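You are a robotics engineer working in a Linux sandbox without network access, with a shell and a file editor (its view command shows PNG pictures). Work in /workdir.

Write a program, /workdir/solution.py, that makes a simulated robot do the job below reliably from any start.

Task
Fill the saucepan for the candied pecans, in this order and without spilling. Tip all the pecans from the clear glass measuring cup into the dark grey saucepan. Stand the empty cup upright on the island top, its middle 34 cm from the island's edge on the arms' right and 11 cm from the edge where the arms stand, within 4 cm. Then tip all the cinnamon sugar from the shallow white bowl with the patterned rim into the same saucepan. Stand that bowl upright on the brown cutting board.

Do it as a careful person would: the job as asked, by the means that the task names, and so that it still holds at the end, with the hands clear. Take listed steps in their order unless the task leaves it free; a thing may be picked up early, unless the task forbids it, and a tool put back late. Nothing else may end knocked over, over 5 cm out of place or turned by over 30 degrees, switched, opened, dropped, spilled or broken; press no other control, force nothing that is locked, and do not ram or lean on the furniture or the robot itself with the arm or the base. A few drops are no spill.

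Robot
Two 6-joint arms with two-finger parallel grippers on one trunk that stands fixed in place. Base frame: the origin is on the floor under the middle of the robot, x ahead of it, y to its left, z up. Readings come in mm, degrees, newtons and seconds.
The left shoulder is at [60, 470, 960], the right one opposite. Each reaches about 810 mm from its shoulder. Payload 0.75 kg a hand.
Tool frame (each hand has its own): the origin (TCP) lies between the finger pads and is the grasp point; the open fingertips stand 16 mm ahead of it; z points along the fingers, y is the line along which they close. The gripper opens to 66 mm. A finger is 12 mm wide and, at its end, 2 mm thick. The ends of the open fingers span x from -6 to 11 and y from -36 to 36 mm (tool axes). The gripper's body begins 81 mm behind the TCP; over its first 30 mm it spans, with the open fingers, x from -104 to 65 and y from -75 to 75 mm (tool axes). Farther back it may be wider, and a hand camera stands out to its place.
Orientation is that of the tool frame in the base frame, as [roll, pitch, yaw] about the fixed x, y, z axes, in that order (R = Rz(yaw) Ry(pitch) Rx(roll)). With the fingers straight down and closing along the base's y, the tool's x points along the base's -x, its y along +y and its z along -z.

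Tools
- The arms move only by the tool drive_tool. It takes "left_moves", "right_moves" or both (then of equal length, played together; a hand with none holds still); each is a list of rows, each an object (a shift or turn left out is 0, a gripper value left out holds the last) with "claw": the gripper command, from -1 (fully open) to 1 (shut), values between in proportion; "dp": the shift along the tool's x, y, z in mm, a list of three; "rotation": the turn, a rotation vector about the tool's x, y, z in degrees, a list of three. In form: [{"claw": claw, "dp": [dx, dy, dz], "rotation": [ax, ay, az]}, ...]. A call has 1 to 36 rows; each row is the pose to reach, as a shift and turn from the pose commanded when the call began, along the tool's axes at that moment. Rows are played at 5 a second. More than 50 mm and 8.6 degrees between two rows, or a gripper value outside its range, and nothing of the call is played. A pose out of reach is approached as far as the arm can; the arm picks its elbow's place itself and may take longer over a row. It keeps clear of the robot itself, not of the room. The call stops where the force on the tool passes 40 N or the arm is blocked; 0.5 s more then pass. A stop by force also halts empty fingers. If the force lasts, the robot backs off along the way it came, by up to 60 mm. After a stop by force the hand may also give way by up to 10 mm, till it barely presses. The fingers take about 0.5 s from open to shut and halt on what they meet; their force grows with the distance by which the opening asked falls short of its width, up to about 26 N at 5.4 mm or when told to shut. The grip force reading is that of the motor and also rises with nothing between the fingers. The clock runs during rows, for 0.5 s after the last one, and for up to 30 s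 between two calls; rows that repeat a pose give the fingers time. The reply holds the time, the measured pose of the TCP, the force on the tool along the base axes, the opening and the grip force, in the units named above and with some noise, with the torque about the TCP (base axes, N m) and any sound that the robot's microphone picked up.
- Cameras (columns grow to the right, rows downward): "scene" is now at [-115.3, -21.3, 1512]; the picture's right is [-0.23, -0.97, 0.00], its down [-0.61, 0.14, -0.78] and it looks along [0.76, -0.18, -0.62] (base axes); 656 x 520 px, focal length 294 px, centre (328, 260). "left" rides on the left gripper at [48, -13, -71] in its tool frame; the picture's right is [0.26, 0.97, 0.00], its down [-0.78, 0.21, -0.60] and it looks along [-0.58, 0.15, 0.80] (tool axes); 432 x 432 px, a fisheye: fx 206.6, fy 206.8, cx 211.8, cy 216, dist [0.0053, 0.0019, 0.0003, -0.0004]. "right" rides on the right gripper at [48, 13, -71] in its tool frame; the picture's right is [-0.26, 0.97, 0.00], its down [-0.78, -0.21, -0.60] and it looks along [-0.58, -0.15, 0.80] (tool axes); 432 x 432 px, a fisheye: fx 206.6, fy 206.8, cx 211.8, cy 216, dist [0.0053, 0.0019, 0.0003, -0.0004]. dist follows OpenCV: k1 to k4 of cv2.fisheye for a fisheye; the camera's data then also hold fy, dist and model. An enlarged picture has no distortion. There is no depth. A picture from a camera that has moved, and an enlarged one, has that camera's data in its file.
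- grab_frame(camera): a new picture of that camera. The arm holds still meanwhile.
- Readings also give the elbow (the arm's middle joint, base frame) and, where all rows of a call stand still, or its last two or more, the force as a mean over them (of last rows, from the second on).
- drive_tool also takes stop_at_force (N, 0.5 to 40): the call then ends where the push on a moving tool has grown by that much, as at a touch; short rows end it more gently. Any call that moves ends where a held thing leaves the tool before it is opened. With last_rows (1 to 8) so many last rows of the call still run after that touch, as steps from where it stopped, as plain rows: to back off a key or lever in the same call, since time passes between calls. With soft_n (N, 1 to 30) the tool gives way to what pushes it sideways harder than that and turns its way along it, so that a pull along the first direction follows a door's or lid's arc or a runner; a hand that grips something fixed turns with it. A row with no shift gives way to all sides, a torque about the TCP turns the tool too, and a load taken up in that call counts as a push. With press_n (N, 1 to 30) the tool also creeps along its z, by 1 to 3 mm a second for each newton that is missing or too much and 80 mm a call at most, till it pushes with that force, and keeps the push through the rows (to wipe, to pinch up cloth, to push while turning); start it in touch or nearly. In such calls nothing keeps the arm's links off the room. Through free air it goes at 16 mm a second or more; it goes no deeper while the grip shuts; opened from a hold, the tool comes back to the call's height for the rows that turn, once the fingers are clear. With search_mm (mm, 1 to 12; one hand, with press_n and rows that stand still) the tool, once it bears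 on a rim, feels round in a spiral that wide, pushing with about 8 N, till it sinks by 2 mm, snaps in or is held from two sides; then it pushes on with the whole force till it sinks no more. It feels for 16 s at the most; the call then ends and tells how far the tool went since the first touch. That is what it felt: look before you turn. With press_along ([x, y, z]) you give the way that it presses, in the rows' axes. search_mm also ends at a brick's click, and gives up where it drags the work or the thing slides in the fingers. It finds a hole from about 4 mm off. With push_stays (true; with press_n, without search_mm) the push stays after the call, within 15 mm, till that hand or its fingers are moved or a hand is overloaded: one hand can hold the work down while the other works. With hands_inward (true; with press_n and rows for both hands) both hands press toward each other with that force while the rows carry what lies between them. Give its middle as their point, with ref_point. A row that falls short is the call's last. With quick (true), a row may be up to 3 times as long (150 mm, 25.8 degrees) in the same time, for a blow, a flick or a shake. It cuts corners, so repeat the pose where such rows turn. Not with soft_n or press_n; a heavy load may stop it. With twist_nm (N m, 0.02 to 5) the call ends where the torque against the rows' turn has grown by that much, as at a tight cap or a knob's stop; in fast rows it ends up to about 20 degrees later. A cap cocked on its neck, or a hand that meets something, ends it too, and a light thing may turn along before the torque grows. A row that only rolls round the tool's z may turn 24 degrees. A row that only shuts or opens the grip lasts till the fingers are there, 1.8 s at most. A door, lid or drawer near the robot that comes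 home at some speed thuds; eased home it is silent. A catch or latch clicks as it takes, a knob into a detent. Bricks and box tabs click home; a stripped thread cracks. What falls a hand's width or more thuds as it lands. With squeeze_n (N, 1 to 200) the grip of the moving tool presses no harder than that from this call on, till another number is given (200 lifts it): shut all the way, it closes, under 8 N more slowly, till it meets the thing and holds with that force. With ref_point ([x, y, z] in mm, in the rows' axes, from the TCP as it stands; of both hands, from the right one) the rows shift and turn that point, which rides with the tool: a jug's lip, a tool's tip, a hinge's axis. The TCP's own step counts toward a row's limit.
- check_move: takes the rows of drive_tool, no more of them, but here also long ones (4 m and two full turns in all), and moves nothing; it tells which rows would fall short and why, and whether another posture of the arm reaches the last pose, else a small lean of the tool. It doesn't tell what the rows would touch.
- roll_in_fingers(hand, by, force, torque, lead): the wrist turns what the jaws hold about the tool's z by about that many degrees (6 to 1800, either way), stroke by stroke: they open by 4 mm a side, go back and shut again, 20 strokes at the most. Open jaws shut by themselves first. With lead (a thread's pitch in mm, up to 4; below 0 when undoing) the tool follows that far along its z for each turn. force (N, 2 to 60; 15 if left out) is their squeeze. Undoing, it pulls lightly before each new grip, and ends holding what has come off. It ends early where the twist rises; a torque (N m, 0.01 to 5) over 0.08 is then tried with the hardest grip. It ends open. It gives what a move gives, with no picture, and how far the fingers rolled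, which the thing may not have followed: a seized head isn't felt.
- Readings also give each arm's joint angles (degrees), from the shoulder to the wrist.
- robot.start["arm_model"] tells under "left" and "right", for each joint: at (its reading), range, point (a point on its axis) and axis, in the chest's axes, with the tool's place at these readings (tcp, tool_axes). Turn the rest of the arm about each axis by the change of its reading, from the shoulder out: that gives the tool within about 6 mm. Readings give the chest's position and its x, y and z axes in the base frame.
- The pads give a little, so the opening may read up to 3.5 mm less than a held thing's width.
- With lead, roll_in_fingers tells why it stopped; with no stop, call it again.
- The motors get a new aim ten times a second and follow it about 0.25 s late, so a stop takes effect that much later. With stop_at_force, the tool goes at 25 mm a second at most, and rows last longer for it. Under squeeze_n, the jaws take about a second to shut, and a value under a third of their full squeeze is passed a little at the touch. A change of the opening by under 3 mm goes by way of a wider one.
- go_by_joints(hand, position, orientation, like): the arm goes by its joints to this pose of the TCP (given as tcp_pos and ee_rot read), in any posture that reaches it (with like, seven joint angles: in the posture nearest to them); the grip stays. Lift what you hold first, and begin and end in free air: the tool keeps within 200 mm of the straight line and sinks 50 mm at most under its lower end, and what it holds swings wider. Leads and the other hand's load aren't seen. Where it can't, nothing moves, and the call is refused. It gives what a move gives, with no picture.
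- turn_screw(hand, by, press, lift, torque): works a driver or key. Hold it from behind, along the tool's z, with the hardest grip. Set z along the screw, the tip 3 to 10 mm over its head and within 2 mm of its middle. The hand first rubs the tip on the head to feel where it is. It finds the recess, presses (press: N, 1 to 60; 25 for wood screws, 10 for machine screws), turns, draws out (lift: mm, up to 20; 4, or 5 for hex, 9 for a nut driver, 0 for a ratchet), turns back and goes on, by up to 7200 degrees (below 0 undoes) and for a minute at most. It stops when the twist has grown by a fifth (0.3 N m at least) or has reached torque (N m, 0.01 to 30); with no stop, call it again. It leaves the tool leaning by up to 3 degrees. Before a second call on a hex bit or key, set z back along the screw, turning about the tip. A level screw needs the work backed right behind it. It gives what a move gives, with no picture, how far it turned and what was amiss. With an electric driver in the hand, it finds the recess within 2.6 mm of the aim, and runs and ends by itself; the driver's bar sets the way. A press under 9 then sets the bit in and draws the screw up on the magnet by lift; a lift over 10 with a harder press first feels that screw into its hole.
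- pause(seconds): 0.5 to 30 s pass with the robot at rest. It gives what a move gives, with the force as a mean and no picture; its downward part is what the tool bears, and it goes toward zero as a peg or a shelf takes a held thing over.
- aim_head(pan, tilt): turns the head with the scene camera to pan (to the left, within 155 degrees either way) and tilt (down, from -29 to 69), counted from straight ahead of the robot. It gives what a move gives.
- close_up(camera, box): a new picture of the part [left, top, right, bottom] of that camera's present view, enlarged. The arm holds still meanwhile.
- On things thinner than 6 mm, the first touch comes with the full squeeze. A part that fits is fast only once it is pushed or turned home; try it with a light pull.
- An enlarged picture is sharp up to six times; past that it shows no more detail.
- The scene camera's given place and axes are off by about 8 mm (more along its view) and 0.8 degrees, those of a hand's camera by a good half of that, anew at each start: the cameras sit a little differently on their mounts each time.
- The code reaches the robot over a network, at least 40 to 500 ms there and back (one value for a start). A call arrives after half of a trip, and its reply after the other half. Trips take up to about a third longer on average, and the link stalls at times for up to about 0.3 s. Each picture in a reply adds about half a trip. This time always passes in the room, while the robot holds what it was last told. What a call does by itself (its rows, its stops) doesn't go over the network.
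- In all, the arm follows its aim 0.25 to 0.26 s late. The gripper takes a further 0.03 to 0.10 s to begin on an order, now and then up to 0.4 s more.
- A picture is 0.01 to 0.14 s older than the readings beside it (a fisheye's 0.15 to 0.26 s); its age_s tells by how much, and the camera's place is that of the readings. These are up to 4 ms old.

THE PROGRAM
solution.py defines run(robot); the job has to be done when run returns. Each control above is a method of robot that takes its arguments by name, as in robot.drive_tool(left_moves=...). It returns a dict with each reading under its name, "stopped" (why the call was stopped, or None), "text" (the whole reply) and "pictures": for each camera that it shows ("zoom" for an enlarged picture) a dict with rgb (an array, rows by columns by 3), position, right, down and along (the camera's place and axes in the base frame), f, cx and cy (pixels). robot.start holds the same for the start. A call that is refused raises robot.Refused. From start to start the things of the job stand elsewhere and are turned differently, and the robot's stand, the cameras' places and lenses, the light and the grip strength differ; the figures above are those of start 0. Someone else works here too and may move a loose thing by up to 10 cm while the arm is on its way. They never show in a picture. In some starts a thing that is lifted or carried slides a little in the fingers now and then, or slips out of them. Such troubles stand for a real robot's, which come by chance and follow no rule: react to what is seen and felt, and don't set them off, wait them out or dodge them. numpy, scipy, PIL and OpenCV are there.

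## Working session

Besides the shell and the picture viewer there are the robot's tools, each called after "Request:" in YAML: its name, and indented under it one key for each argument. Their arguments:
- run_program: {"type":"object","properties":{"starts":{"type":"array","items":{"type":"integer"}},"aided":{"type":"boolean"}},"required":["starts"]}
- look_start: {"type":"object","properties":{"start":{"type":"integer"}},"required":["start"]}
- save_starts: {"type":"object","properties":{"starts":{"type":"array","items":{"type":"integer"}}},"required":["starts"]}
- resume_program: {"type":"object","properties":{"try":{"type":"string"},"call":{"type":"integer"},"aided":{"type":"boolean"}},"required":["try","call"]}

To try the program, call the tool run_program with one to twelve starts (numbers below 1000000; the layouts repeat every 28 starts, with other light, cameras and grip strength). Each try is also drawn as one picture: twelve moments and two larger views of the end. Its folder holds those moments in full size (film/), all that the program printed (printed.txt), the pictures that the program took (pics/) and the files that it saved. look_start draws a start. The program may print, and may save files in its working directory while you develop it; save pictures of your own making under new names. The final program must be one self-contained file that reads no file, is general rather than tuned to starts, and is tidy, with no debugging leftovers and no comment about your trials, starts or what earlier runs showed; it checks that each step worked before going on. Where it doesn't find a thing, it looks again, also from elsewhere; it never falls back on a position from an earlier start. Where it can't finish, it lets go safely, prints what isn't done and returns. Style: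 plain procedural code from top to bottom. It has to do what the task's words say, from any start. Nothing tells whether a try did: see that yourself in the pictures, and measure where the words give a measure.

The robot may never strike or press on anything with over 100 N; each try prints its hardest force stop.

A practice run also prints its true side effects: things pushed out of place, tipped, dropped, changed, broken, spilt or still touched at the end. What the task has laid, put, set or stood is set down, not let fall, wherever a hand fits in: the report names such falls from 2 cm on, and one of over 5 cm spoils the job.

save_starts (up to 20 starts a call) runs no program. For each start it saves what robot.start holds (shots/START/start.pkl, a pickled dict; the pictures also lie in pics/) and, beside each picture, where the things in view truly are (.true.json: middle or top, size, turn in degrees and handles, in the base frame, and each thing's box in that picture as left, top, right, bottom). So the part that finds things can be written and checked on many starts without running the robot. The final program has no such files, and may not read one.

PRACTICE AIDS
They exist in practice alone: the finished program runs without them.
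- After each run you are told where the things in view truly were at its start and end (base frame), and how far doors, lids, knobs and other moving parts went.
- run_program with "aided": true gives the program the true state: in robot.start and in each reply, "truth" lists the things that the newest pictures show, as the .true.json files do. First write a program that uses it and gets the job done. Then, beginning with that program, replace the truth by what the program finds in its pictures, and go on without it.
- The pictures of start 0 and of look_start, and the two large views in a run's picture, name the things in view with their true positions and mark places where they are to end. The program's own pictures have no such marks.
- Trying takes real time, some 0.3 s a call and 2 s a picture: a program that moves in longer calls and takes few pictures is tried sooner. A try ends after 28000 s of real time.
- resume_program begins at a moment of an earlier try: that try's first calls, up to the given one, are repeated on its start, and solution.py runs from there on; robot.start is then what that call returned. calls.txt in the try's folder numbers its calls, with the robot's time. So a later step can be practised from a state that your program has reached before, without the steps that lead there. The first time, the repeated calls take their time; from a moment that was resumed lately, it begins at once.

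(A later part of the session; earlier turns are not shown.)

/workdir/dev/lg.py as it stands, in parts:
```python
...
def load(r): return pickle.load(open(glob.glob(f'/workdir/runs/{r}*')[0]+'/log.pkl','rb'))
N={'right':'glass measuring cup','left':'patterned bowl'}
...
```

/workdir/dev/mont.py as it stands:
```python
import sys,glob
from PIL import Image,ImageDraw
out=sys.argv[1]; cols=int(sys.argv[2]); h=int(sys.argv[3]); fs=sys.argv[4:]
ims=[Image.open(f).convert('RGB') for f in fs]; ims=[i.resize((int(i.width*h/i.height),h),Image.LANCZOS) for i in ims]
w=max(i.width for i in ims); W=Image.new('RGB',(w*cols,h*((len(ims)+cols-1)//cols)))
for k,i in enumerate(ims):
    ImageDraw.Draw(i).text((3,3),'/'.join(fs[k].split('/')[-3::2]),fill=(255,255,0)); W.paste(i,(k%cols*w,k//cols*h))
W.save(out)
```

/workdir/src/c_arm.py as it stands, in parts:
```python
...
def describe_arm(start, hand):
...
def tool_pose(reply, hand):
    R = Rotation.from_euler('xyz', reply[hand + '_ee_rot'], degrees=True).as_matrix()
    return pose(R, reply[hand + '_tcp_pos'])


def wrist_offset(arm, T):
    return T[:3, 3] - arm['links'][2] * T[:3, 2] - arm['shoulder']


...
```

Request:
run_program:
  starts: [1,2,3,4,5,6,7,8,9,10,11,12]
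  aided: true

```text
start 1: the program ran to its end; ended at 158 s after 117 calls; force stops 0; side effects: none; picture: runs/014_start1/film.png
truly, at the start (base frame, mm): glass measuring cup middle [484.0, -179.0, 961.0], turned -75.0 degrees; saucepan middle [548.0, 47.0, 988.0], turned 0.0 degrees; island top middle [940.0, 427.0, 898.0], turned 90.0 degrees; patterned bowl middle [505.0, 238.0, 946.0], turned 83.0 degrees
truly, at the end (base frame, mm): glass measuring cup middle [412.0, -146.0, 961.0], turned -65.0 degrees; saucepan middle [548.0, 48.0, 988.0], turned 0.0 degrees; island top middle [940.0, 427.0, 898.0], turned 90.0 degrees; patterned bowl middle [512.0, 232.0, 946.0], turned 86.0 degrees; cutting board top [572.0, 106.0, 921.0], turned 90.0 degrees
truly, parts that move: island top drawer slides from 0 (shut) to 390 (open) mm: 0 at the start, 0 to 0 on the way, 0 at the end

start 2: the program ran to its end; ended at 170 s after 120 calls; force stops 0; side effects: none; picture: runs/014_start2/film.png
truly, at the start (base frame, mm): glass measuring cup middle [484.0, -179.0, 961.0], turned -75.0 degrees; saucepan middle [548.0, 47.0, 988.0], turned 0.0 degrees; island top middle [940.0, 427.0, 898.0], turned 90.0 degrees; patterned bowl middle [584.0, 250.0, 946.0], turned 175.0 degrees
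truly, at the end (base frame, mm): glass measuring cup middle [406.0, -149.0, 961.0], turned -48.0 degrees; saucepan middle [548.0, 47.0, 988.0], turned 0.0 degrees; island top middle [940.0, 427.0, 898.0], turned 90.0 degrees; patterned bowl middle [593.0, 243.0, 946.0], turned 167.0 degrees; cutting board top [572.0, 106.0, 921.0], turned 90.0 degrees
truly, parts that move: island top drawer slides from 0 (shut) to 390 (open) mm: 0 at the start, 0 to 0 on the way, 0 at the end

start 3: the program ran to its end; ended at 166 s after 118 calls; force stops 0; side effects: none; picture: runs/014_start3/film.png
truly, at the start (base frame, mm): glass measuring cup middle [484.0, -179.0, 961.0], turned -75.0 degrees; saucepan middle [548.0, 47.0, 988.0], turned 0.0 degrees; island top middle [940.0, 427.0, 898.0], turned 90.0 degrees; patterned bowl middle [608.0, 266.0, 946.0], turned 85.0 degrees
truly, at the end (base frame, mm): glass measuring cup middle [413.0, -151.0, 961.0], turned -72.0 degrees; saucepan middle [548.0, 47.0, 988.0], turned 0.0 degrees; island top middle [940.0, 427.0, 898.0], turned 90.0 degrees; patterned bowl middle [611.0, 265.0, 946.0], turned 89.0 degrees; cutting board top [572.0, 106.0, 921.0], turned 90.0 degrees
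truly, parts that move: island top drawer slides from 0 (shut) to 390 (open) mm: 0 at the start, 0 to 0 on the way, 0 at the end

start 4: the program ran to its end; ended at 147 s after 121 calls; force stops 0; side effects: none; picture: runs/014_start4/film.png
truly, at the start (base frame, mm): glass measuring cup middle [484.0, -279.0, 961.0], turned -75.0 degrees; saucepan middle [548.0, -53.0, 988.0], turned 0.0 degrees; island top middle [940.0, 327.0, 898.0], turned 90.0 degrees; patterned bowl middle [593.0, 147.0, 946.0], turned -76.0 degrees; small green bowl middle [656.0, -363.0, 949.0], turned 90.0 degrees; sugar spoon middle [656.0, -335.0, 962.0], turned -88.0 degrees
truly, at the end (base frame, mm): glass measuring cup middle [413.0, -256.0, 961.0], turned -52.0 degrees; saucepan middle [548.0, -53.0, 988.0], turned 0.0 degrees; island top middle [940.0, 327.0, 898.0], turned 90.0 degrees; patterned bowl middle [597.0, 146.0, 946.0], turned -72.0 degrees; cutting board top [572.0, 6.0, 921.0], turned 90.0 degrees; small green bowl middle [656.0, -363.0, 949.0], turned 90.0 degrees
truly, parts that move: island top drawer slides from 0 (shut) to 390 (open) mm: 0 at the start, 0 to 0 on the way, 0 at the end

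start 5: the program ran to its end; ended at 171 s after 140 calls; force stops 0; side effects: none; picture: runs/014_start5/film.png
truly, at the start (base frame, mm): glass measuring cup middle [484.0, -179.0, 961.0], turned -75.0 degrees; saucepan middle [548.0, 47.0, 988.0], turned 0.0 degrees; island top middle [940.0, 427.0, 898.0], turned 90.0 degrees; patterned bowl middle [543.0, 259.0, 946.0], turned 4.0 degrees
truly, at the end (base frame, mm): glass measuring cup middle [416.0, -162.0, 961.0], turned -71.0 degrees; saucepan middle [548.0, 47.0, 988.0], turned 0.0 degrees; island top middle [940.0, 427.0, 898.0], turned 90.0 degrees; patterned bowl middle [545.0, 255.0, 946.0], turned 11.0 degrees; cutting board top [572.0, 106.0, 921.0], turned 90.0 degrees
truly, parts that move: island top drawer slides from 0 (shut) to 390 (open) mm: 0 at the start, 0 to 0 on the way, 0 at the end
Setback: the bowl has left the fingers.

start 6: the program ran to its end; ended at 180 s after 147 calls; force stops 0; side effects: none; picture: runs/014_start6/film.png
truly, at the start (base frame, mm): glass measuring cup middle [484.0, -179.0, 961.0], turned -75.0 degrees; saucepan middle [548.0, 47.0, 988.0], turned 0.0 degrees; island top middle [940.0, 427.0, 898.0], turned 90.0 degrees; patterned bowl middle [578.0, 244.0, 946.0], turned -170.0 degrees
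truly, at the end (base frame, mm): glass measuring cup middle [411.0, -152.0, 961.0], turned -56.0 degrees; saucepan middle [548.0, 47.0, 988.0], turned 0.0 degrees; island top middle [940.0, 427.0, 898.0], turned 90.0 degrees; patterned bowl middle [585.0, 230.0, 946.0], turned 174.0 degrees; cutting board top [572.0, 106.0, 921.0], turned 90.0 degrees
truly, parts that move: island top drawer slides from 0 (shut) to 390 (open) mm: 0 at the start, 0 to 0 on the way, 0 at the end
Setback: the bowl is sliding out of the fingers.

start 7: the program ran to its end; ended at 151 s after 122 calls; force stops 0; side effects: none; picture: runs/014_start7/film.png
truly, at the start (base frame, mm): glass measuring cup middle [484.0, -179.0, 961.0], turned -75.0 degrees; saucepan middle [548.0, 47.0, 988.0], turned 0.0 degrees; island top middle [940.0, 427.0, 898.0], turned 90.0 degrees; patterned bowl middle [607.0, 241.0, 946.0], turned -92.0 degrees
truly, at the end (base frame, mm): glass measuring cup middle [408.0, -168.0, 961.0], turned -74.0 degrees; saucepan middle [548.0, 47.0, 988.0], turned 0.0 degrees; island top middle [940.0, 427.0, 898.0], turned 90.0 degrees; patterned bowl middle [608.0, 239.0, 946.0], turned -92.0 degrees; cutting board top [572.0, 106.0, 921.0], turned 90.0 degrees
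truly, parts that move: island top drawer slides from 0 (shut) to 390 (open) mm: 0 at the start, 0 to 0 on the way, 0 at the end

start 8: the program ran to its end; ended at 166 s after 121 calls; force stops 0; side effects: none; picture: runs/014_start8/film.png
truly, at the start (base frame, mm): glass measuring cup middle [484.0, -179.0, 961.0], turned -75.0 degrees; saucepan middle [548.0, 47.0, 988.0], turned 0.0 degrees; island top middle [940.0, 427.0, 898.0], turned 90.0 degrees; patterned bowl middle [556.0, 253.0, 946.0], turned 11.0 degrees
truly, at the end (base frame, mm): glass measuring cup middle [415.0, -159.0, 961.0], turned -73.0 degrees; saucepan middle [548.0, 47.0, 988.0], turned 0.0 degrees; island top middle [940.0, 427.0, 898.0], turned 90.0 degrees; patterned bowl middle [557.0, 249.0, 946.0], turned 2.0 degrees; cutting board top [572.0, 106.0, 921.0], turned 90.0 degrees
truly, parts that move: island top drawer slides from 0 (shut) to 390 (open) mm: 0 at the start, 0 to 0 on the way, 0 at the end

start 9: the program ran to its end; ended at 222 s after 143 calls; force stops 0; side effects: none; picture: runs/014_start9/film.png
truly, at the start (base frame, mm): glass measuring cup middle [484.0, -179.0, 961.0], turned -75.0 degrees; saucepan middle [548.0, 47.0, 988.0], turned 0.0 degrees; island top middle [940.0, 427.0, 898.0], turned 90.0 degrees; patterned bowl middle [559.0, 261.0, 946.0], turned 175.0 degrees
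truly, at the end (base frame, mm): glass measuring cup middle [422.0, -167.0, 961.0], turned -105.0 degrees; saucepan middle [548.0, 47.0, 988.0], turned 0.0 degrees; island top middle [940.0, 427.0, 898.0], turned 90.0 degrees; patterned bowl middle [560.0, 255.0, 946.0], turned 165.0 degrees; cutting board top [572.0, 106.0, 921.0], turned 90.0 degrees
truly, parts that move: island top drawer slides from 0 (shut) to 390 (open) mm: 0 at the start, 0 to 0 on the way, 0 at the end
Setback: the measuring cup has left the fingers.

start 10: the program ran to its end; ended at 46 s after 38 calls; force stops 3, the hardest at 40 N; side effects: measuring cup tipped; measuring cup is still touched; picture: runs/014_start10/film.png
truly, at the start (base frame, mm): glass measuring cup middle [534.0, -129.0, 961.0], turned -75.0 degrees; saucepan middle [598.0, 97.0, 988.0], turned 0.0 degrees; island top middle [990.0, 477.0, 898.0], turned 90.0 degrees; patterned bowl middle [542.0, 282.0, 946.0], turned -179.0 degrees
truly, at the end (base frame, mm): glass measuring cup middle [468.0, 157.0, 1075.0], turned -116.0 degrees; saucepan middle [598.0, 98.0, 988.0], turned 0.0 degrees; island top middle [990.0, 477.0, 898.0], turned 90.0 degrees; patterned bowl middle [542.0, 282.0, 946.0], turned -179.0 degrees; cutting board top [622.0, 156.0, 921.0], turned 90.0 degrees; cutting board middle [622.0, 156.0, 918.0], turned 89.0 degrees; island top drawer middle [554.0, -70.0, 752.0], slid to 0.0 (shut 0.0, open 390.0); sugar spoon middle [706.0, -185.0, 962.0], turned -88.0 degrees
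truly, parts that move: island top drawer slides from 0 (shut) to 390 (open) mm: 0 at the start, 0 to 0 on the way, 0 at the end
Setback: the right arm was stopped in row 10 (right hand): the force on the tool passed its limit at 40 N (the readings are from after the stop); the commanded pose is now the measured one.
Giving up, as the right arm was stopped in row 3 (right hand): the force on the tool passed its limit at 40 N (the readings are from after the stop); the commanded pose is now the measured one. Not done: tip the pecans into the saucepan; stand the cup on the island top; tip the cinnamon sugar into the saucepan; stand the bowl on the cutting board.

start 11: the program ran to its end; ended at 152 s after 121 calls; force stops 0; side effects: none; picture: runs/014_start11/film.png
truly, at the start (base frame, mm): glass measuring cup middle [484.0, -179.0, 961.0], turned -75.0 degrees; saucepan middle [548.0, 47.0, 988.0], turned 0.0 degrees; island top middle [940.0, 427.0, 898.0], turned 90.0 degrees; patterned bowl middle [529.0, 254.0, 946.0], turned -93.0 degrees
truly, at the end (base frame, mm): glass measuring cup middle [410.0, -158.0, 961.0], turned -69.0 degrees; saucepan middle [548.0, 47.0, 988.0], turned 0.0 degrees; island top middle [940.0, 427.0, 898.0], turned 90.0 degrees; patterned bowl middle [527.0, 259.0, 946.0], turned -92.0 degrees; cutting board top [572.0, 106.0, 921.0], turned 90.0 degrees
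truly, parts that move: island top drawer slides from 0 (shut) to 390 (open) mm: 0 at the start, 0 to 0 on the way, 0 at the end

start 12: the program ran to its end; ended at 175 s after 121 calls; force stops 0; side effects: none; picture: runs/014_start12/film.png
truly, at the start (base frame, mm): glass measuring cup middle [484.0, -179.0, 961.0], turned -75.0 degrees; saucepan middle [548.0, 47.0, 988.0], turned 0.0 degrees; island top middle [940.0, 427.0, 898.0], turned 90.0 degrees; patterned bowl middle [502.0, 251.0, 946.0], turned -87.0 degrees
truly, at the end (base frame, mm): glass measuring cup middle [407.0, -158.0, 961.0], turned -63.0 degrees; saucepan middle [548.0, 47.0, 988.0], turned 0.0 degrees; island top middle [940.0, 427.0, 898.0], turned 90.0 degrees; patterned bowl middle [510.0, 248.0, 946.0], turned -86.0 degrees
truly, parts that move: island top drawer slides from 0 (shut) to 390 (open) mm: 0 at the start, 0 to 0 on the way, 0 at the end
```

```bash
cd /workdir; for a in "014_start5 72 95" "014_start6 72 105" "014_start9 12 40" "014_start10 22 40" "014_start1/ 12 58"; do echo "== $a"; python3 dev/lg.py $a | grep -v pic | sed 's/ sag\[[^]]*\]//' | cut -c1-170; done
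```

```text
== 014_start5 72 95
74 t87 lift p[484 285 976] F[  3  -2 -11] w4.5 V[542 260 967] y4 t1 z[941 993]  
76 t89 lift p[ 485  283 1012] F[  3  -2 -10] w16.5 V[533 264 968] y11 t32 z[ 892 1044]  
77 t90 let_go>withdraw p[ 485  284 1012] F[1 1 6] w5.0 V[549 259 973] y8 t12 z[ 927 1020]  
78 t92 let_go>withdraw>set_claw p[ 486  284 1012] F[0 2 4] w33.0 V[542 261 946] y8 t0 z[921 970]  
79 t93 let_go>withdraw p[ 471  289 1023] F[14 -5 -1] w33.0 V[542 261 946] y8 t0 z[921 970]  
80 t94 let_go>withdraw p[ 453  296 1066] F[ 2 -2 -8] w33.0 V[542 261 946] y8 t0 z[921 970]  
81 t95 let_go>withdraw p[ 454  298 1099] F[ 2 -2 -8] w33.0 V[542 261 946] y8 t0 z[921 970]  
82 t98 let_go p[ 301  470 1159] F[ 2 -1 -8] w33.0 V[542 261 946] y8 t0 z[921 970]  
94 t109 lift p[482 286 975] F[  1  -2 -13] w3.8 V[540 264 967] y13 t4 z[ 934 1000] PAN[548  48 988] y0  
== 014_start6 72 105
74 t89 lift p[518 270 974] F[  3  -2 -11] w4.5 V[573 239 963] y-176 t4 z[932 993]  
76 t91 lift p[ 520  269 1013] F[  3  -1 -12] w15.7 V[569 244 975] y-170 t28 z[ 902 1047]  
78 t92 let_go>set_down p[518 270 977] F[1 0 4] w4.5 V[576 238 960] y-176 t4 z[931 990]  
79 t93 let_go>set_down p[519 271 969] F[ 0 -2  4] w4.5 V[577 238 952] y-176 t4 z[923 982]  
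80 t94 let_go>set_down p[520 271 964] F[1 0 6] w4.5 V[578 238 948] y-176 t4 z[917 978]  
81 t95 let_go>set_down p[522 270 962] F[0 0 9] w4.5 V[579 236 947] y-176 t3 z[917 978]  
82 t96 let_go>set_down p[523 270 960] F[-1  0 14] w4.5 V[581 236 947] y-175 t3 z[917 977]  
83 t97 let_go>set_down>withdraw p[523 270 960] F[-5  2  0] w4.5 V[581 236 947] y-175 t3 z[918 976]  
84 t99 let_go>set_down>withdraw>set_claw p[522 270 960] F[-4  2  1] w32.5 V[582 237 946] y-175 t0 z[921 970]  
85 t100 let_go>set_down>withdraw p[507 277 971] F[13 -5 -3] w32.5 V[582 237 946] y-175 t0 z[921 970]  
86 t102 let_go>set_down>withdraw p[ 492  283 1010] F[13 -7 -1] w32.5 V[582 237 946] y-175 t0 z[921 970]  
87 t103 let_go>set_down>withdraw p[ 492  284 1102] F[ 3 -2 -7] w32.5 V[582 237 946] y-175 t0 z[921 970]  
88 t106 let_go p[ 301  470 1161] F[12 -1  8] w32.5 V[582 237 946] y-175 t0 z[921 970]  
100 t116 lift p[523 264 974] F[  3   0 -12] w3.8 V[576 233 964] y176 t10 z[ 924 1005]  
102 t118 lift p[ 523  261 1012] F[  3  -2 -12] w3.8 V[ 577  231 1003] y176 t10 z[ 963 1044]  
104 t119 lift p[ 524  264 1041] F[  4  -2 -12] w3.8 V[ 579  234 1033] y176 t10 z[ 992 1073]  
== 014_start9 12 40
14 t17 lift p[ 442 -181 1007] F[  1   1 -15] w6.8 V[ 483 -180  980] y-76 t6 z[ 925 1036]  
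16 t19 lift p[ 441 -179 1048] F[  2   2 -15] w6.8 V[ 483 -176 1023] y-76 t6 z[ 967 1078]  
18 t21 lift p[ 441 -179 1089] F[ 0  0 -9] w0.0 V[ 433 -128  972] y-78 t35 z[ 895 1048]  
19 t22 let_go>withdraw p[ 441 -179 1090] F[4 2 2] w0.0 V[ 406 -135  961] y-102 t0 z[ 915 1008] PAN[548  48 988] y0 stopped in row 1 (right hand): the held thing left the 
20 t24 let_go>withdraw>set_claw p[ 441 -179 1090] F[-6 -4 -6] w33.1 V[ 406 -135  961] y-102 t0 z[ 915 1008]  
21 t26 let_go>withdraw p[ 439 -180 1111] F[ 0  1 -8] w33.1 V[ 406 -135  961] y-102 t0 z[ 915 1008]  
22 t28 let_go>withdraw p[ 432 -177 1151] F[ -8  -6 -10] w33.1 V[ 406 -135  961] y-102 t0 z[ 915 1008]  
23 t29 let_go>withdraw p[ 432 -175 1147] F[-14  -6 -10] w33.1 V[ 406 -135  961] y-102 t0 z[ 915 1008]  
24 t32 let_go p[ 300 -473 1158] F[11  0  9] w33.1 V[ 406 -135  961] y-102 t0 z[ 915 1008]  
36 t47 lift p[ 352 -147 1006] F[  2   1 -15] w4.8 V[ 407 -135  982] y-100 t1 z[ 934 1030]  
38 t50 lift p[ 352 -145 1048] F[  3   3 -15] w4.6 V[ 406 -130 1024] y-99 t3 z[ 973 1076]  
40 t52 lift p[ 352 -146 1081] F[  1   2 -14] w4.6 V[ 405 -130 1058] y-98 t4 z[1006 1110]  
== 014_start10 22 40
23 t23 tip_out p[ 309  -15 1101] F[-18 -21 -18] w7.6 V[ 327   23 1074] y-18 t0 z[1027 1121] PAN[598  97 988] y0  
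26 t26 tip_out p[ 330   44 1120] F[3 3 4] w7.6 V[ 353   79 1092] y-41 t21 z[1019 1166]  
27 t28 tip_out p[ 372   92 1119] F[-14 -15 -10] w7.6 V[ 395  127 1093] y-53 t41 z[1003 1182]  
28 t29 tip_out p[ 396  112 1131] F[-19 -20  -9] w7.6 V[ 418  148 1107] y-54 t52 z[1012 1203]  
31 t32 tip_out p[ 416  124 1118] F[-20 -22  -8] w7.6 V[ 436  161 1094] y-58 t61 z[ 999 1189]  
32 t34 tip_out p[ 434  123 1128] F[0 0 0] w7.6 V[ 451  162 1102] y-77 t72 z[1010 1193]  
33 t36 tip_out p[ 448  122 1129] F[0 0 1] w7.6 V[ 461  163 1100] y-123 t82 z[1006 1194]  
34 t38 tip_out p[ 466  115 1137] F[-21 -22  -6] w7.6 V[ 475  158 1106] y-161 t91 z[1012 1200]  
35 t40 tip_out p[ 484  107 1150] F[-19 -21  -6] w7.0 V[ 492  151 1120] y-177 t97 z[1020 1220]  
36 t43 tip_out p[ 494   96 1154] F[-12 -14  -4] w7.0 V[ 499  143 1126] y172 t105 z[1022 1231] stopped in row 6 (right hand): the force on the tool passed its limit at 40 
37 t45 tip_out p[ 451  124 1125] F[-6 -6 -2] w7.0 V[ 466  163 1097] y-120 t81 z[1003 1191] stopped in row 10 (right hand): the force on the tool passed its limit at 40 N 
38 t46 let_go>set_down p[ 452  118 1105] F[-18 -20  -2] w6.8 V[ 467  157 1075] y-115 t78 z[ 979 1170] PAN[598  98 988] y0 stopped in row 3 (right hand): the force on the 
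== 014_start1/ 12 58Traceback (most recent call last):
  File "/workdir/dev/lg.py", line 7, in <module>
    L=load(sys.argv[1]); a=int(sys.argv[2]) if len(sys.argv)>2 else 0; b=int(sys.argv[3]) if len(sys.argv)>3 else 9999
  File "/workdir/dev/lg.py", line 4, in load
    def load(r): return pickle.load(open(glob.glob(f'/workdir/runs/{r}*')[0]+'/log.pkl','rb'))
                                    ~~~~^^^^^^^^^^^^^^^^^^^^^^^^^^^^^^^^^^^^^^^^^^^^^^^^^^^^^
FileNotFoundError: [Errno 2] No such file or directory: '/workdir/runs/014_start1/film/log.pkl'
```

```bash
cd /workdir; sed -i "s|def load(r): .*|def load(r): return pickle.load(open(f'/workdir/runs/{r}/log.pkl','rb'))|" dev/lg.py; python3 dev/lg.py 014_start1 12 56 | grep -v pic | sed 's/ sag\[[^]]*\]//' | cut -c1-150; cat > /tmp/f.py <<'EOF'
import sys; sys.path.insert(0,'/workdir/dev')
from lg import *
S=pickle.load(open('/workdir/shots/0/start.pkl','rb'))
R=[]
for k in range(1,13):
    for d in load(f'014_start{k}'):
        if d['call']=='drive_tool':
            h=d['arm']['hand']; arm=describe_arm(S,h); w=np.linalg.norm(wrist_offset(arm,tool_pose(d,h)))
            R.append((w,np.linalg.norm(d[h+'_ft_force']),h=='right',k,bool(d['stopped'])))
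R=np.array(R); print(arm['links'])
for h in (1,0):
  for a in range(440,590,10):
    m=(R[:,0]>=a)&(R[:,0]<a+10)&(R[:,2]==h)
    if m.any(): print(h,a,m.sum(),np.percentile(R[m,1],[50,90,100]).round(),R[m,4].sum())
EOF
python3 /tmp/f.py
```

```text
13 t13 lift p[ 443 -180 1004] F[  3   1 -15] w7.6 V[ 481 -177  978] y-74 t3 z[ 927 1029] PAN[548  47 988] y0  
15 t14 lift p[ 440 -177 1047] F[  3   2 -15] w7.3 V[ 479 -174 1021] y-73 t3 z[ 970 1072]  
17 t16 lift p[ 441 -179 1077] F[  3   3 -14] w7.3 V[ 479 -175 1051] y-73 t3 z[1000 1102]  
19 t18 lift p[ 443 -180 1113] F[ -9  -5 -14] w7.3 V[ 482 -177 1087] y-73 t3 z[1037 1138]  
22 t22 tip_out p[ 307  -40 1102] F[-16 -17 -15] w6.3 V[ 313   -2 1075] y-2 t10 z[1014 1135]  
25 t24 tip_out p[ 302    6 1122] F[2 1 2] w6.3 V[ 314   42 1093] y-27 t30 z[1012 1173]  
26 t27 tip_out p[ 339   59 1128] F[-11 -12  -8] w6.3 V[ 355   95 1101] y-48 t50 z[1008 1194]  
27 t28 tip_out p[ 364   83 1142] F[-12 -12  -7] w6.3 V[ 384  121 1120] y-53 t58 z[1028 1212]  
30 t31 tip_out p[ 384   86 1132] F[1 0 1] w6.3 V[ 403  125 1112] y-65 t68 z[1018 1206]  
31 t33 tip_out p[ 395   85 1127] F[21 20 -5] w6.3 V[ 412  124 1106] y-104 t78 z[1010 1203]  
32 t35 tip_out p[ 410   77 1131] F[20 19 -7] w6.3 V[ 426  117 1110] y-140 t87 z[1015 1205]  
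33 t37 tip_out p[ 424   68 1134] F[21 18 -8] w6.3 V[ 438  109 1113] y-163 t96 z[1013 1212]  
34 t39 tip_out p[ 442   57 1141] F[18 16 -8] w6.1 V[ 453   99 1121] y-175 t105 z[1017 1226]  
35 t41 tip_out p[ 453   43 1150] F[2 3 4] w6.3 V[ 465   86 1135] y175 t112 z[1029 1241]  
36 t43 tip_out p[ 461   28 1164] F[15 16 -6] w6.3 V[ 474   72 1153] y167 t119 z[1047 1259]  
37 t45 tip_out p[ 460   27 1174] F[18 18 -7] w6.3 V[ 472   71 1163] y167 t119 z[1057 1269]  
38 t46 tip_out p[ 460   26 1174] F[17 16 -8] w6.3 V[ 472   71 1164] y166 t119 z[1057 1270]  
41 t50 tip_out p[ 423   70 1148] F[-16 -14  -5] w6.3 V[ 441  109 1128] y-157 t91 z[1033 1222]  
42 t53 tip_out p[ 359   79 1139] F[  3   3 -12] w5.9 V[ 378  119 1118] y-49 t60 z[1026 1210]  
43 t56 tip_out p[ 291  -25 1125] F[19 21  4] w5.5 V[ 298   15 1096] y-11 t21 z[1022 1171]  
44 t60 tip_out p[ 441 -183 1124] F[18 10  5] w5.5 V[ 483 -169 1095] y-66 t11 z[1031 1158]  
46 t62 set_down p[ 365 -170 1126] F[15 10  4] w5.5 V[ 407 -158 1095] y-67 t10 z[1033 1158]  
47 t65 set_down p[ 366 -171 1013] F[ 1 -1  3] w5.5 V[ 408 -158  984] y-67 t11 z[ 920 1048]  
48 t66 set_down>settle p[ 366 -172 1007] F[-9 -7 -5] w5.5 V[ 408 -159  976] y-66 t10 z[ 915 1038]  
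49 t67 set_down p[ 368 -170 1002] F[0 1 4] w5.5 V[ 409 -156  973] y-66 t10 z[ 910 1035]  
50 t68 set_down p[ 368 -169  999] F[0 0 8] w5.5 V[ 410 -155  970] y-66 t10 z[ 908 1033]  
51 t69 set_down p[ 368 -166  997] F[-1  0 14] w5.7 V[ 411 -154  969] y-66 t9 z[ 908 1030]  
52 t70 set_down>withdraw p[ 368 -166  996] F[-3 -2  0] w5.7 V[ 410 -153  969] y-66 t9 z[ 909 1029]  
53 t72 set_down>withdraw>set_claw p[ 367 -165  997] F[1 1 1] w32.8 V[ 412 -146  961] y-65 t0 z[ 915 1008]  
54 t74 set_down>withdraw p[ 366 -165 1016] F[ 2  0 -9] w32.8 V[ 412 -146  961] y-65 t0 z[ 915 1008]  
55 t75 set_down>withdraw p[ 359 -165 1056] F[ 4  0 -9] w32.8 V[ 412 -146  961] y-65 t0 z[ 915 1008]  
56 t76 set_down>withdraw p[ 360 -166 1099] F[ 1  3 -7] w32.8 V[ 412 -146  961] y-65 t0 z[ 915 1008]  
[np.float64(305.80987557631295), np.float64(300.0370310478358), np.float64(199.70913849896803)]
1 440 22 [15. 18. 19.] 0.0
1 450 27 [17. 19. 23.] 0.0
1 460 27 [16. 19. 20.] 0.0
1 470 14 [14. 16. 16.] 1.0
1 480 11 [16. 16. 17.] 0.0
1 490 21 [20. 24. 28.] 0.0
1 500 34 [22. 27. 29.] 0.0
1 510 23 [27. 29. 30.] 0.0
1 520 22 [25. 30. 30.] 0.0
1 530 12 [30. 31. 31.] 0.0
1 540 5 [22. 30. 30.] 0.0
1 550 45 [13. 30. 33.] 2.0
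1 560 39 [26. 30. 31.] 1.0
0 440 29 [16. 20. 20.] 0.0
0 450 10 [18. 22. 22.] 0.0
0 460 31 [14. 21. 22.] 0.0
0 470 29 [17. 21. 21.] 0.0
0 480 6 [14. 20. 22.] 0.0
0 490 32 [21. 23. 23.] 0.0
0 500 18 [21. 23. 24.] 0.0
0 510 33 [20. 23. 25.] 0.0
0 520 40 [19. 24. 25.] 0.0
0 530 2 [27. 27. 28.] 0.0
0 540 2 [26. 27. 27.] 0.0
0 550 4 [ 9. 24. 29.] 0.0
0 560 3 [16. 26. 28.] 0.0
```

```bash
cd /workdir; cat > /tmp/f.py <<'EOF'
import sys; sys.path.insert(0,'/workdir/dev')
from lg import *
for r,a,b,h in (('014_start5',72,78,'left'),('014_start6',72,80,'left'),('014_start9',12,20,'right'),('014_start1',11,26,'right')):
    print(r)
    for d in load(r):
        if a<=d['n']<=b and h+'_grip_force' in d:
            t=[t for t in d['truth'] if t['name']==N[h]]
            print(d['n'],d['call'],round(d['time_s'],2),d[h+'_tcp_pos'],d[h+'_gripper_width'],d[h+'_grip_force'],d[h+'_ft_force'],t and (t[0]['centre'],t[0]['tilt']),d['text'][-300:])
EOF
python3 /tmp/f.py; sed -n 10,22p runs/014_start9/calls.txt | cut -c1-250; python3 dev/mont.py dev/m.png 4 400 runs/014_start5/pics/07[3-7]_left.png runs/014_start6/pics/07[3-7]_left.png runs/014_start9/pics/01[3-9]_right.png
```

```text
014_start5
72 drive_tool 86.0 [485.0, 283.6, 953.8] 4.5 33.2 [-11.7, 5.3, 0.2] ([543.0, 259.0, 946.0], 1) 
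74 drive_tool 87.4 [484.0, 285.3, 975.7] 4.5 32.6 [2.7, -1.9, -11.3] ([542.0, 260.0, 967.0], 1) 
76 drive_tool 88.9 [484.9, 283.2, 1011.8] 16.5 3.8 [2.6, -1.5, -9.9] ([533.0, 264.0, 968.0], 32) 
77 drive_tool 89.9 [484.9, 284.1, 1011.6] 5.0 33.2 [0.7, 0.9, 5.5] ([549.0, 259.0, 973.0], 12) 
78 drive_tool 91.5 [485.5, 283.9, 1011.9] 33.0 0.1 [-0.2, 2.4, 3.6] ([542.0, 261.0, 946.0], 0) 
014_start6
72 drive_tool 87.9 [523.1, 271.6, 956.1] 4.5 33.3 [-9.5, 5.8, 0.2] ([577.0, 240.0, 948.0], 4) 
74 drive_tool 89.2 [518.5, 270.1, 973.8] 4.5 33.5 [3.0, -2.1, -11.3] ([573.0, 239.0, 963.0], 4) 
76 drive_tool 90.7 [520.0, 269.1, 1012.8] 15.7 6.1 [2.7, -0.6, -12.1] ([569.0, 244.0, 975.0], 28) 
78 drive_tool 92.0 [518.4, 270.5, 977.1] 4.5 32.5 [0.7, -0.1, 4.2] ([576.0, 238.0, 960.0], 4) 
79 drive_tool 93.0 [519.1, 271.0, 969.2] 4.5 32.9 [0.3, -1.5, 3.6] ([577.0, 238.0, 952.0], 4) 
80 drive_tool 94.0 [520.0, 270.8, 963.8] 4.5 32.6 [0.8, -0.5, 6.5] ([578.0, 238.0, 948.0], 4) 
014_start9
12 drive_tool 14.8 [442.0, -178.6, 984.7] 7.0 33.1 [-1.0, 2.2, 5.5] ([487.0, -180.0, 962.0], 0) 
14 drive_tool 16.9 [441.8, -180.8, 1007.2] 6.8 32.6 [1.0, 0.7, -15.0] ([483.0, -180.0, 980.0], 6) 
16 drive_tool 19.1 [441.3, -178.8, 1047.8] 6.8 32.8 [1.8, 1.5, -14.6] ([483.0, -176.0, 1023.0], 6) 
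18 drive_tool 21.3 [440.9, -179.2, 1089.4] 0.0 26.5 [0.4, 0.3, -8.9] ([433.0, -128.0, 972.0], 35) 
19 drive_tool 22.4 [440.8, -178.9, 1090.3] 0.0 25.3 [3.5, 2.1, 2.4] ([406.0, -135.0, 961.0], 0) .9]
right joints allow a turn about the tool's z of: [230.0, -120.0]
chest position: [-0.1, -0.0, 960.0]
chest axes: [[1.0, 0.0, 0.0], [0.0, 1.0, 0.0], [0.0, 0.0, 1.0]]
head pan, tilt: [0.0, 45.0]
stopped in row 1 (right hand): the held thing left the tool; the commanded pose is now the measured one
20 drive_tool 24.3 [440.7, -179.2, 1090.2] 33.1 0.0 [-6.0, -3.8, -5.5] ([406.0, -135.0, 961.0], 0) 
014_start1
11 drive_tool 11.2 [443.7, -180.7, 985.6] 7.6 22.0 [2.3, -0.5, 7.1] ([483.0, -177.0, 962.0], 1) 
13 drive_tool 12.8 [442.6, -180.2, 1004.2] 7.6 22.3 [3.1, 1.3, -15.2] ([481.0, -177.0, 978.0], 3) 
15 drive_tool 14.5 [440.4, -177.2, 1047.1] 7.3 22.3 [2.6, 2.2, -14.8] ([479.0, -174.0, 1021.0], 3) 
17 drive_tool 16.0 [440.8, -179.2, 1077.2] 7.3 21.9 [2.6, 2.8, -14.3] ([479.0, -175.0, 1051.0], 3) 
19 drive_tool 17.5 [442.8, -179.8, 1113.0] 7.3 22.2 [-8.9, -5.0, -13.5] ([482.0, -177.0, 1087.0], 3) 
22 drive_tool 21.7 [306.8, -39.7, 1102.1] 6.3 22.1 [-15.6, -17.4, -15.3] ([313.0, -2.0, 1075.0], 10) 
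25 drive_tool 24.5 [301.5, 6.5, 1121.6] 6.3 22.1 [1.9, 0.9, 1.6] ([314.0, 42.0, 1093.0], 30) 
26 drive_tool 26.8 [339.4, 58.7, 1127.5] 6.3 22.0 [-11.1, -12.2, -7.8] ([355.0, 95.0, 1101.0], 50) 
10 11.5 s drive_tool
11 13.0 s drive_tool
12 14.8 s drive_tool
13 15.2 s grab_frame
14 16.9 s drive_tool
15 17.2 s grab_frame
16 19.1 s drive_tool
17 19.5 s grab_frame
18 21.3 s drive_tool
19 22.4 s drive_tool
20 24.3 s drive_tool
21 26.0 s drive_tool
22 27.6 s drive_toolTraceback (most recent call last):
  File "/workdir/dev/mont.py", line 4, in <module>
    ims=[Image.open(f).convert('RGB') for f in fs]; ims=[i.resize((int(i.width*h/i.height),h),Image.LANCZOS) for i in ims]
         ~~~~~~~~~~^^^
    fp = builtins.open(filename, "rb")
FileNotFoundError: [Errno 2] No such file or directory: 'runs/014_start6/pics/07[3-7]_left.png'
```

View /workdir/dev/m.png

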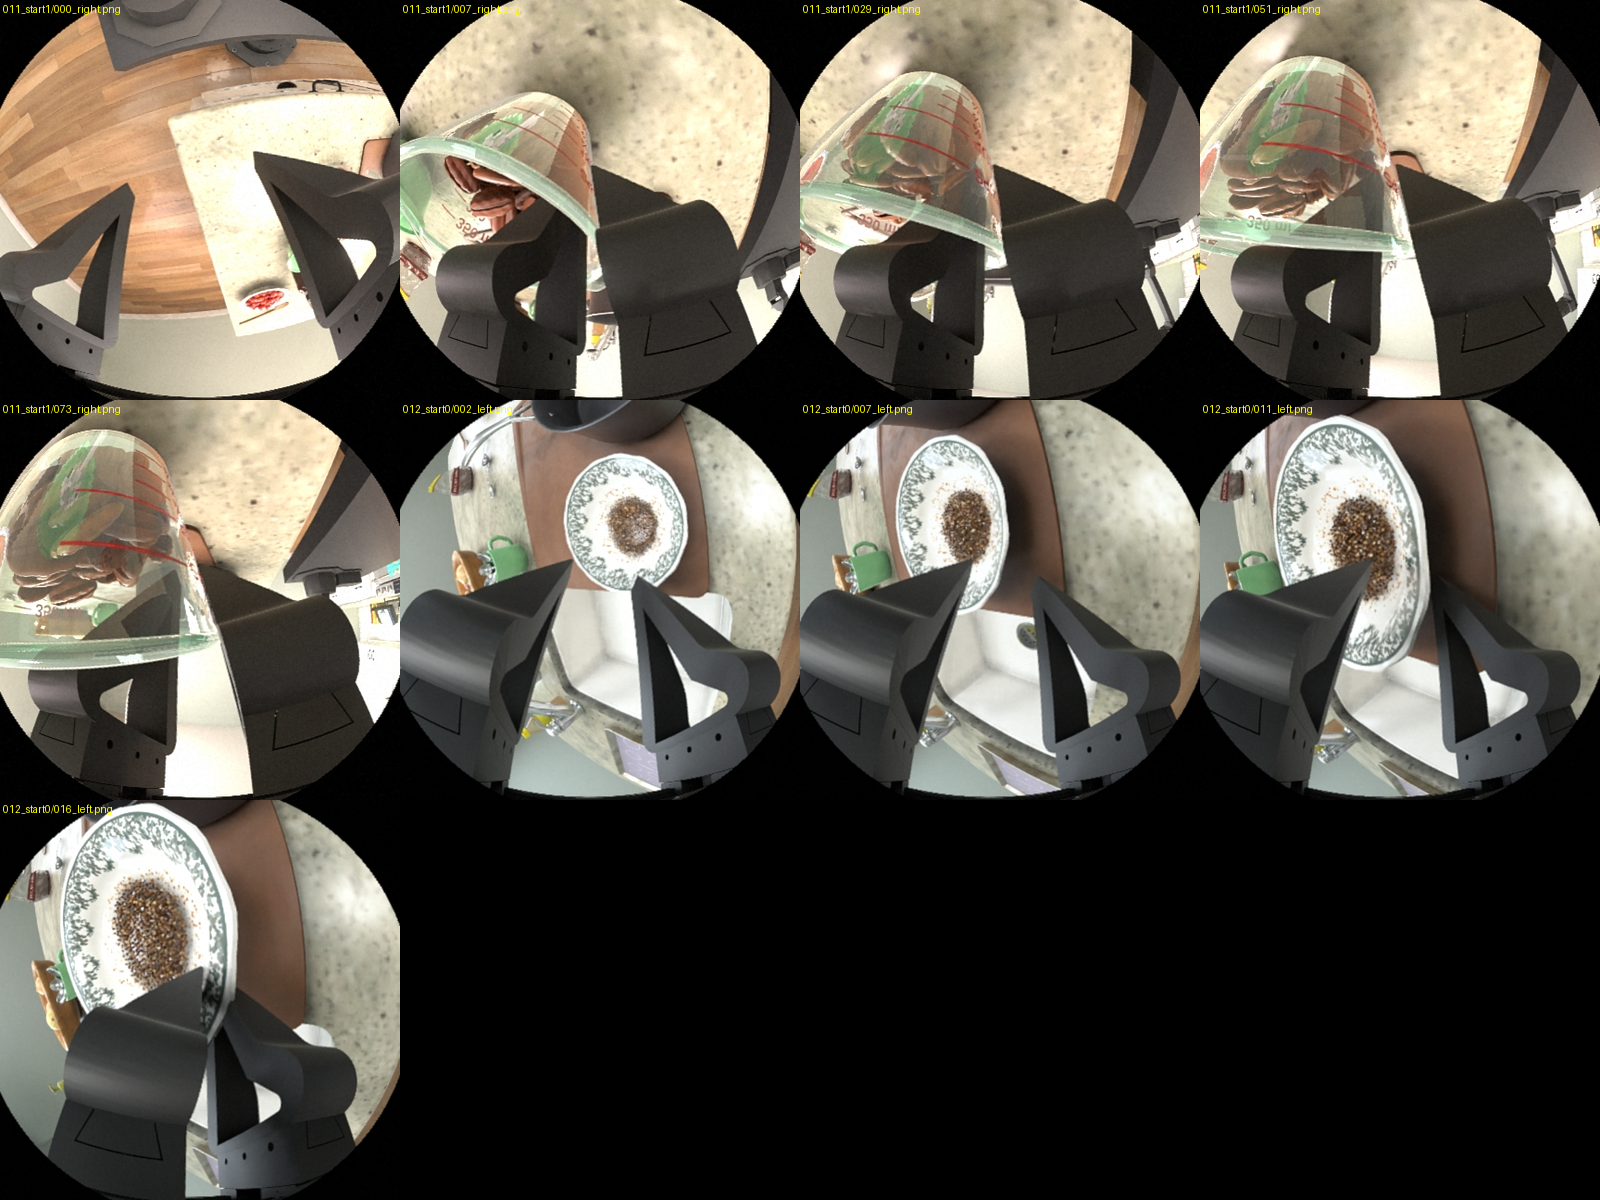

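```bash
cd /workdir; for k in 1 2 3 4 5 6 7 8 9 10 11 12; do echo $k $(ls runs/014_start$k/pics 2>/dev/null| wc -l) $(ls runs/014_start$k); done; ls runs/014_start5/pics | grep png | tr '\n' ' '; df -h /workdir | tail -1; du -sh runs
```

```text
1 84 calls.txt film film.png log.pkl pics printed.txt solution.py
2 84 calls.txt film film.png log.pkl pics printed.txt solution.py
3 84 calls.txt film film.png log.pkl pics printed.txt solution.py
4 84 calls.txt film film.png log.pkl pics printed.txt solution.py
5 96 calls.txt film film.png log.pkl pics printed.txt solution.py
6 98 calls.txt film film.png log.pkl pics printed.txt solution.py
7 84 calls.txt film film.png log.pkl pics printed.txt solution.py
8 84 calls.txt film film.png log.pkl pics printed.txt solution.py
9 98 calls.txt film film.png log.pkl pics printed.txt solution.py
10 36 calls.txt film film.png log.pkl pics printed.txt solution.py
11 84 calls.txt film film.png log.pkl pics printed.txt solution.py
12 84 calls.txt film film.png log.pkl pics printed.txt solution.py
000_left.png 000_right.png 000_scene.png 002_scene.png 003_zoom.png 005_right.png 006_zoom.png 008_right.png 014_right.png 017_right.png 019_right.png 021_right.png 023_right.png 024_zoom.png 027_zoom.png 028_right.png 033_zoom.png 034_right.png 047_zoom.png 048_right.png 055_right.png 073_scene.png 074_zoom.png 075_zoom.png 077_left.png 078_zoom.png 080_left.png 086_left.png 089_left.png 098_zoom.png 101_left.png 102_zoom.png 104_left.png 110_left.png 113_left.png 115_left.png 117_left.png 119_left.png 120_zoom.png 123_zoom.png 124_left.png 127_zoom.png 128_left.png 143_zoom.png 144_left.png 151_left.png 164_scene.png 165_zoom.png /dev/vda        252G  1.8G   80G   3% /
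329M	runs
```

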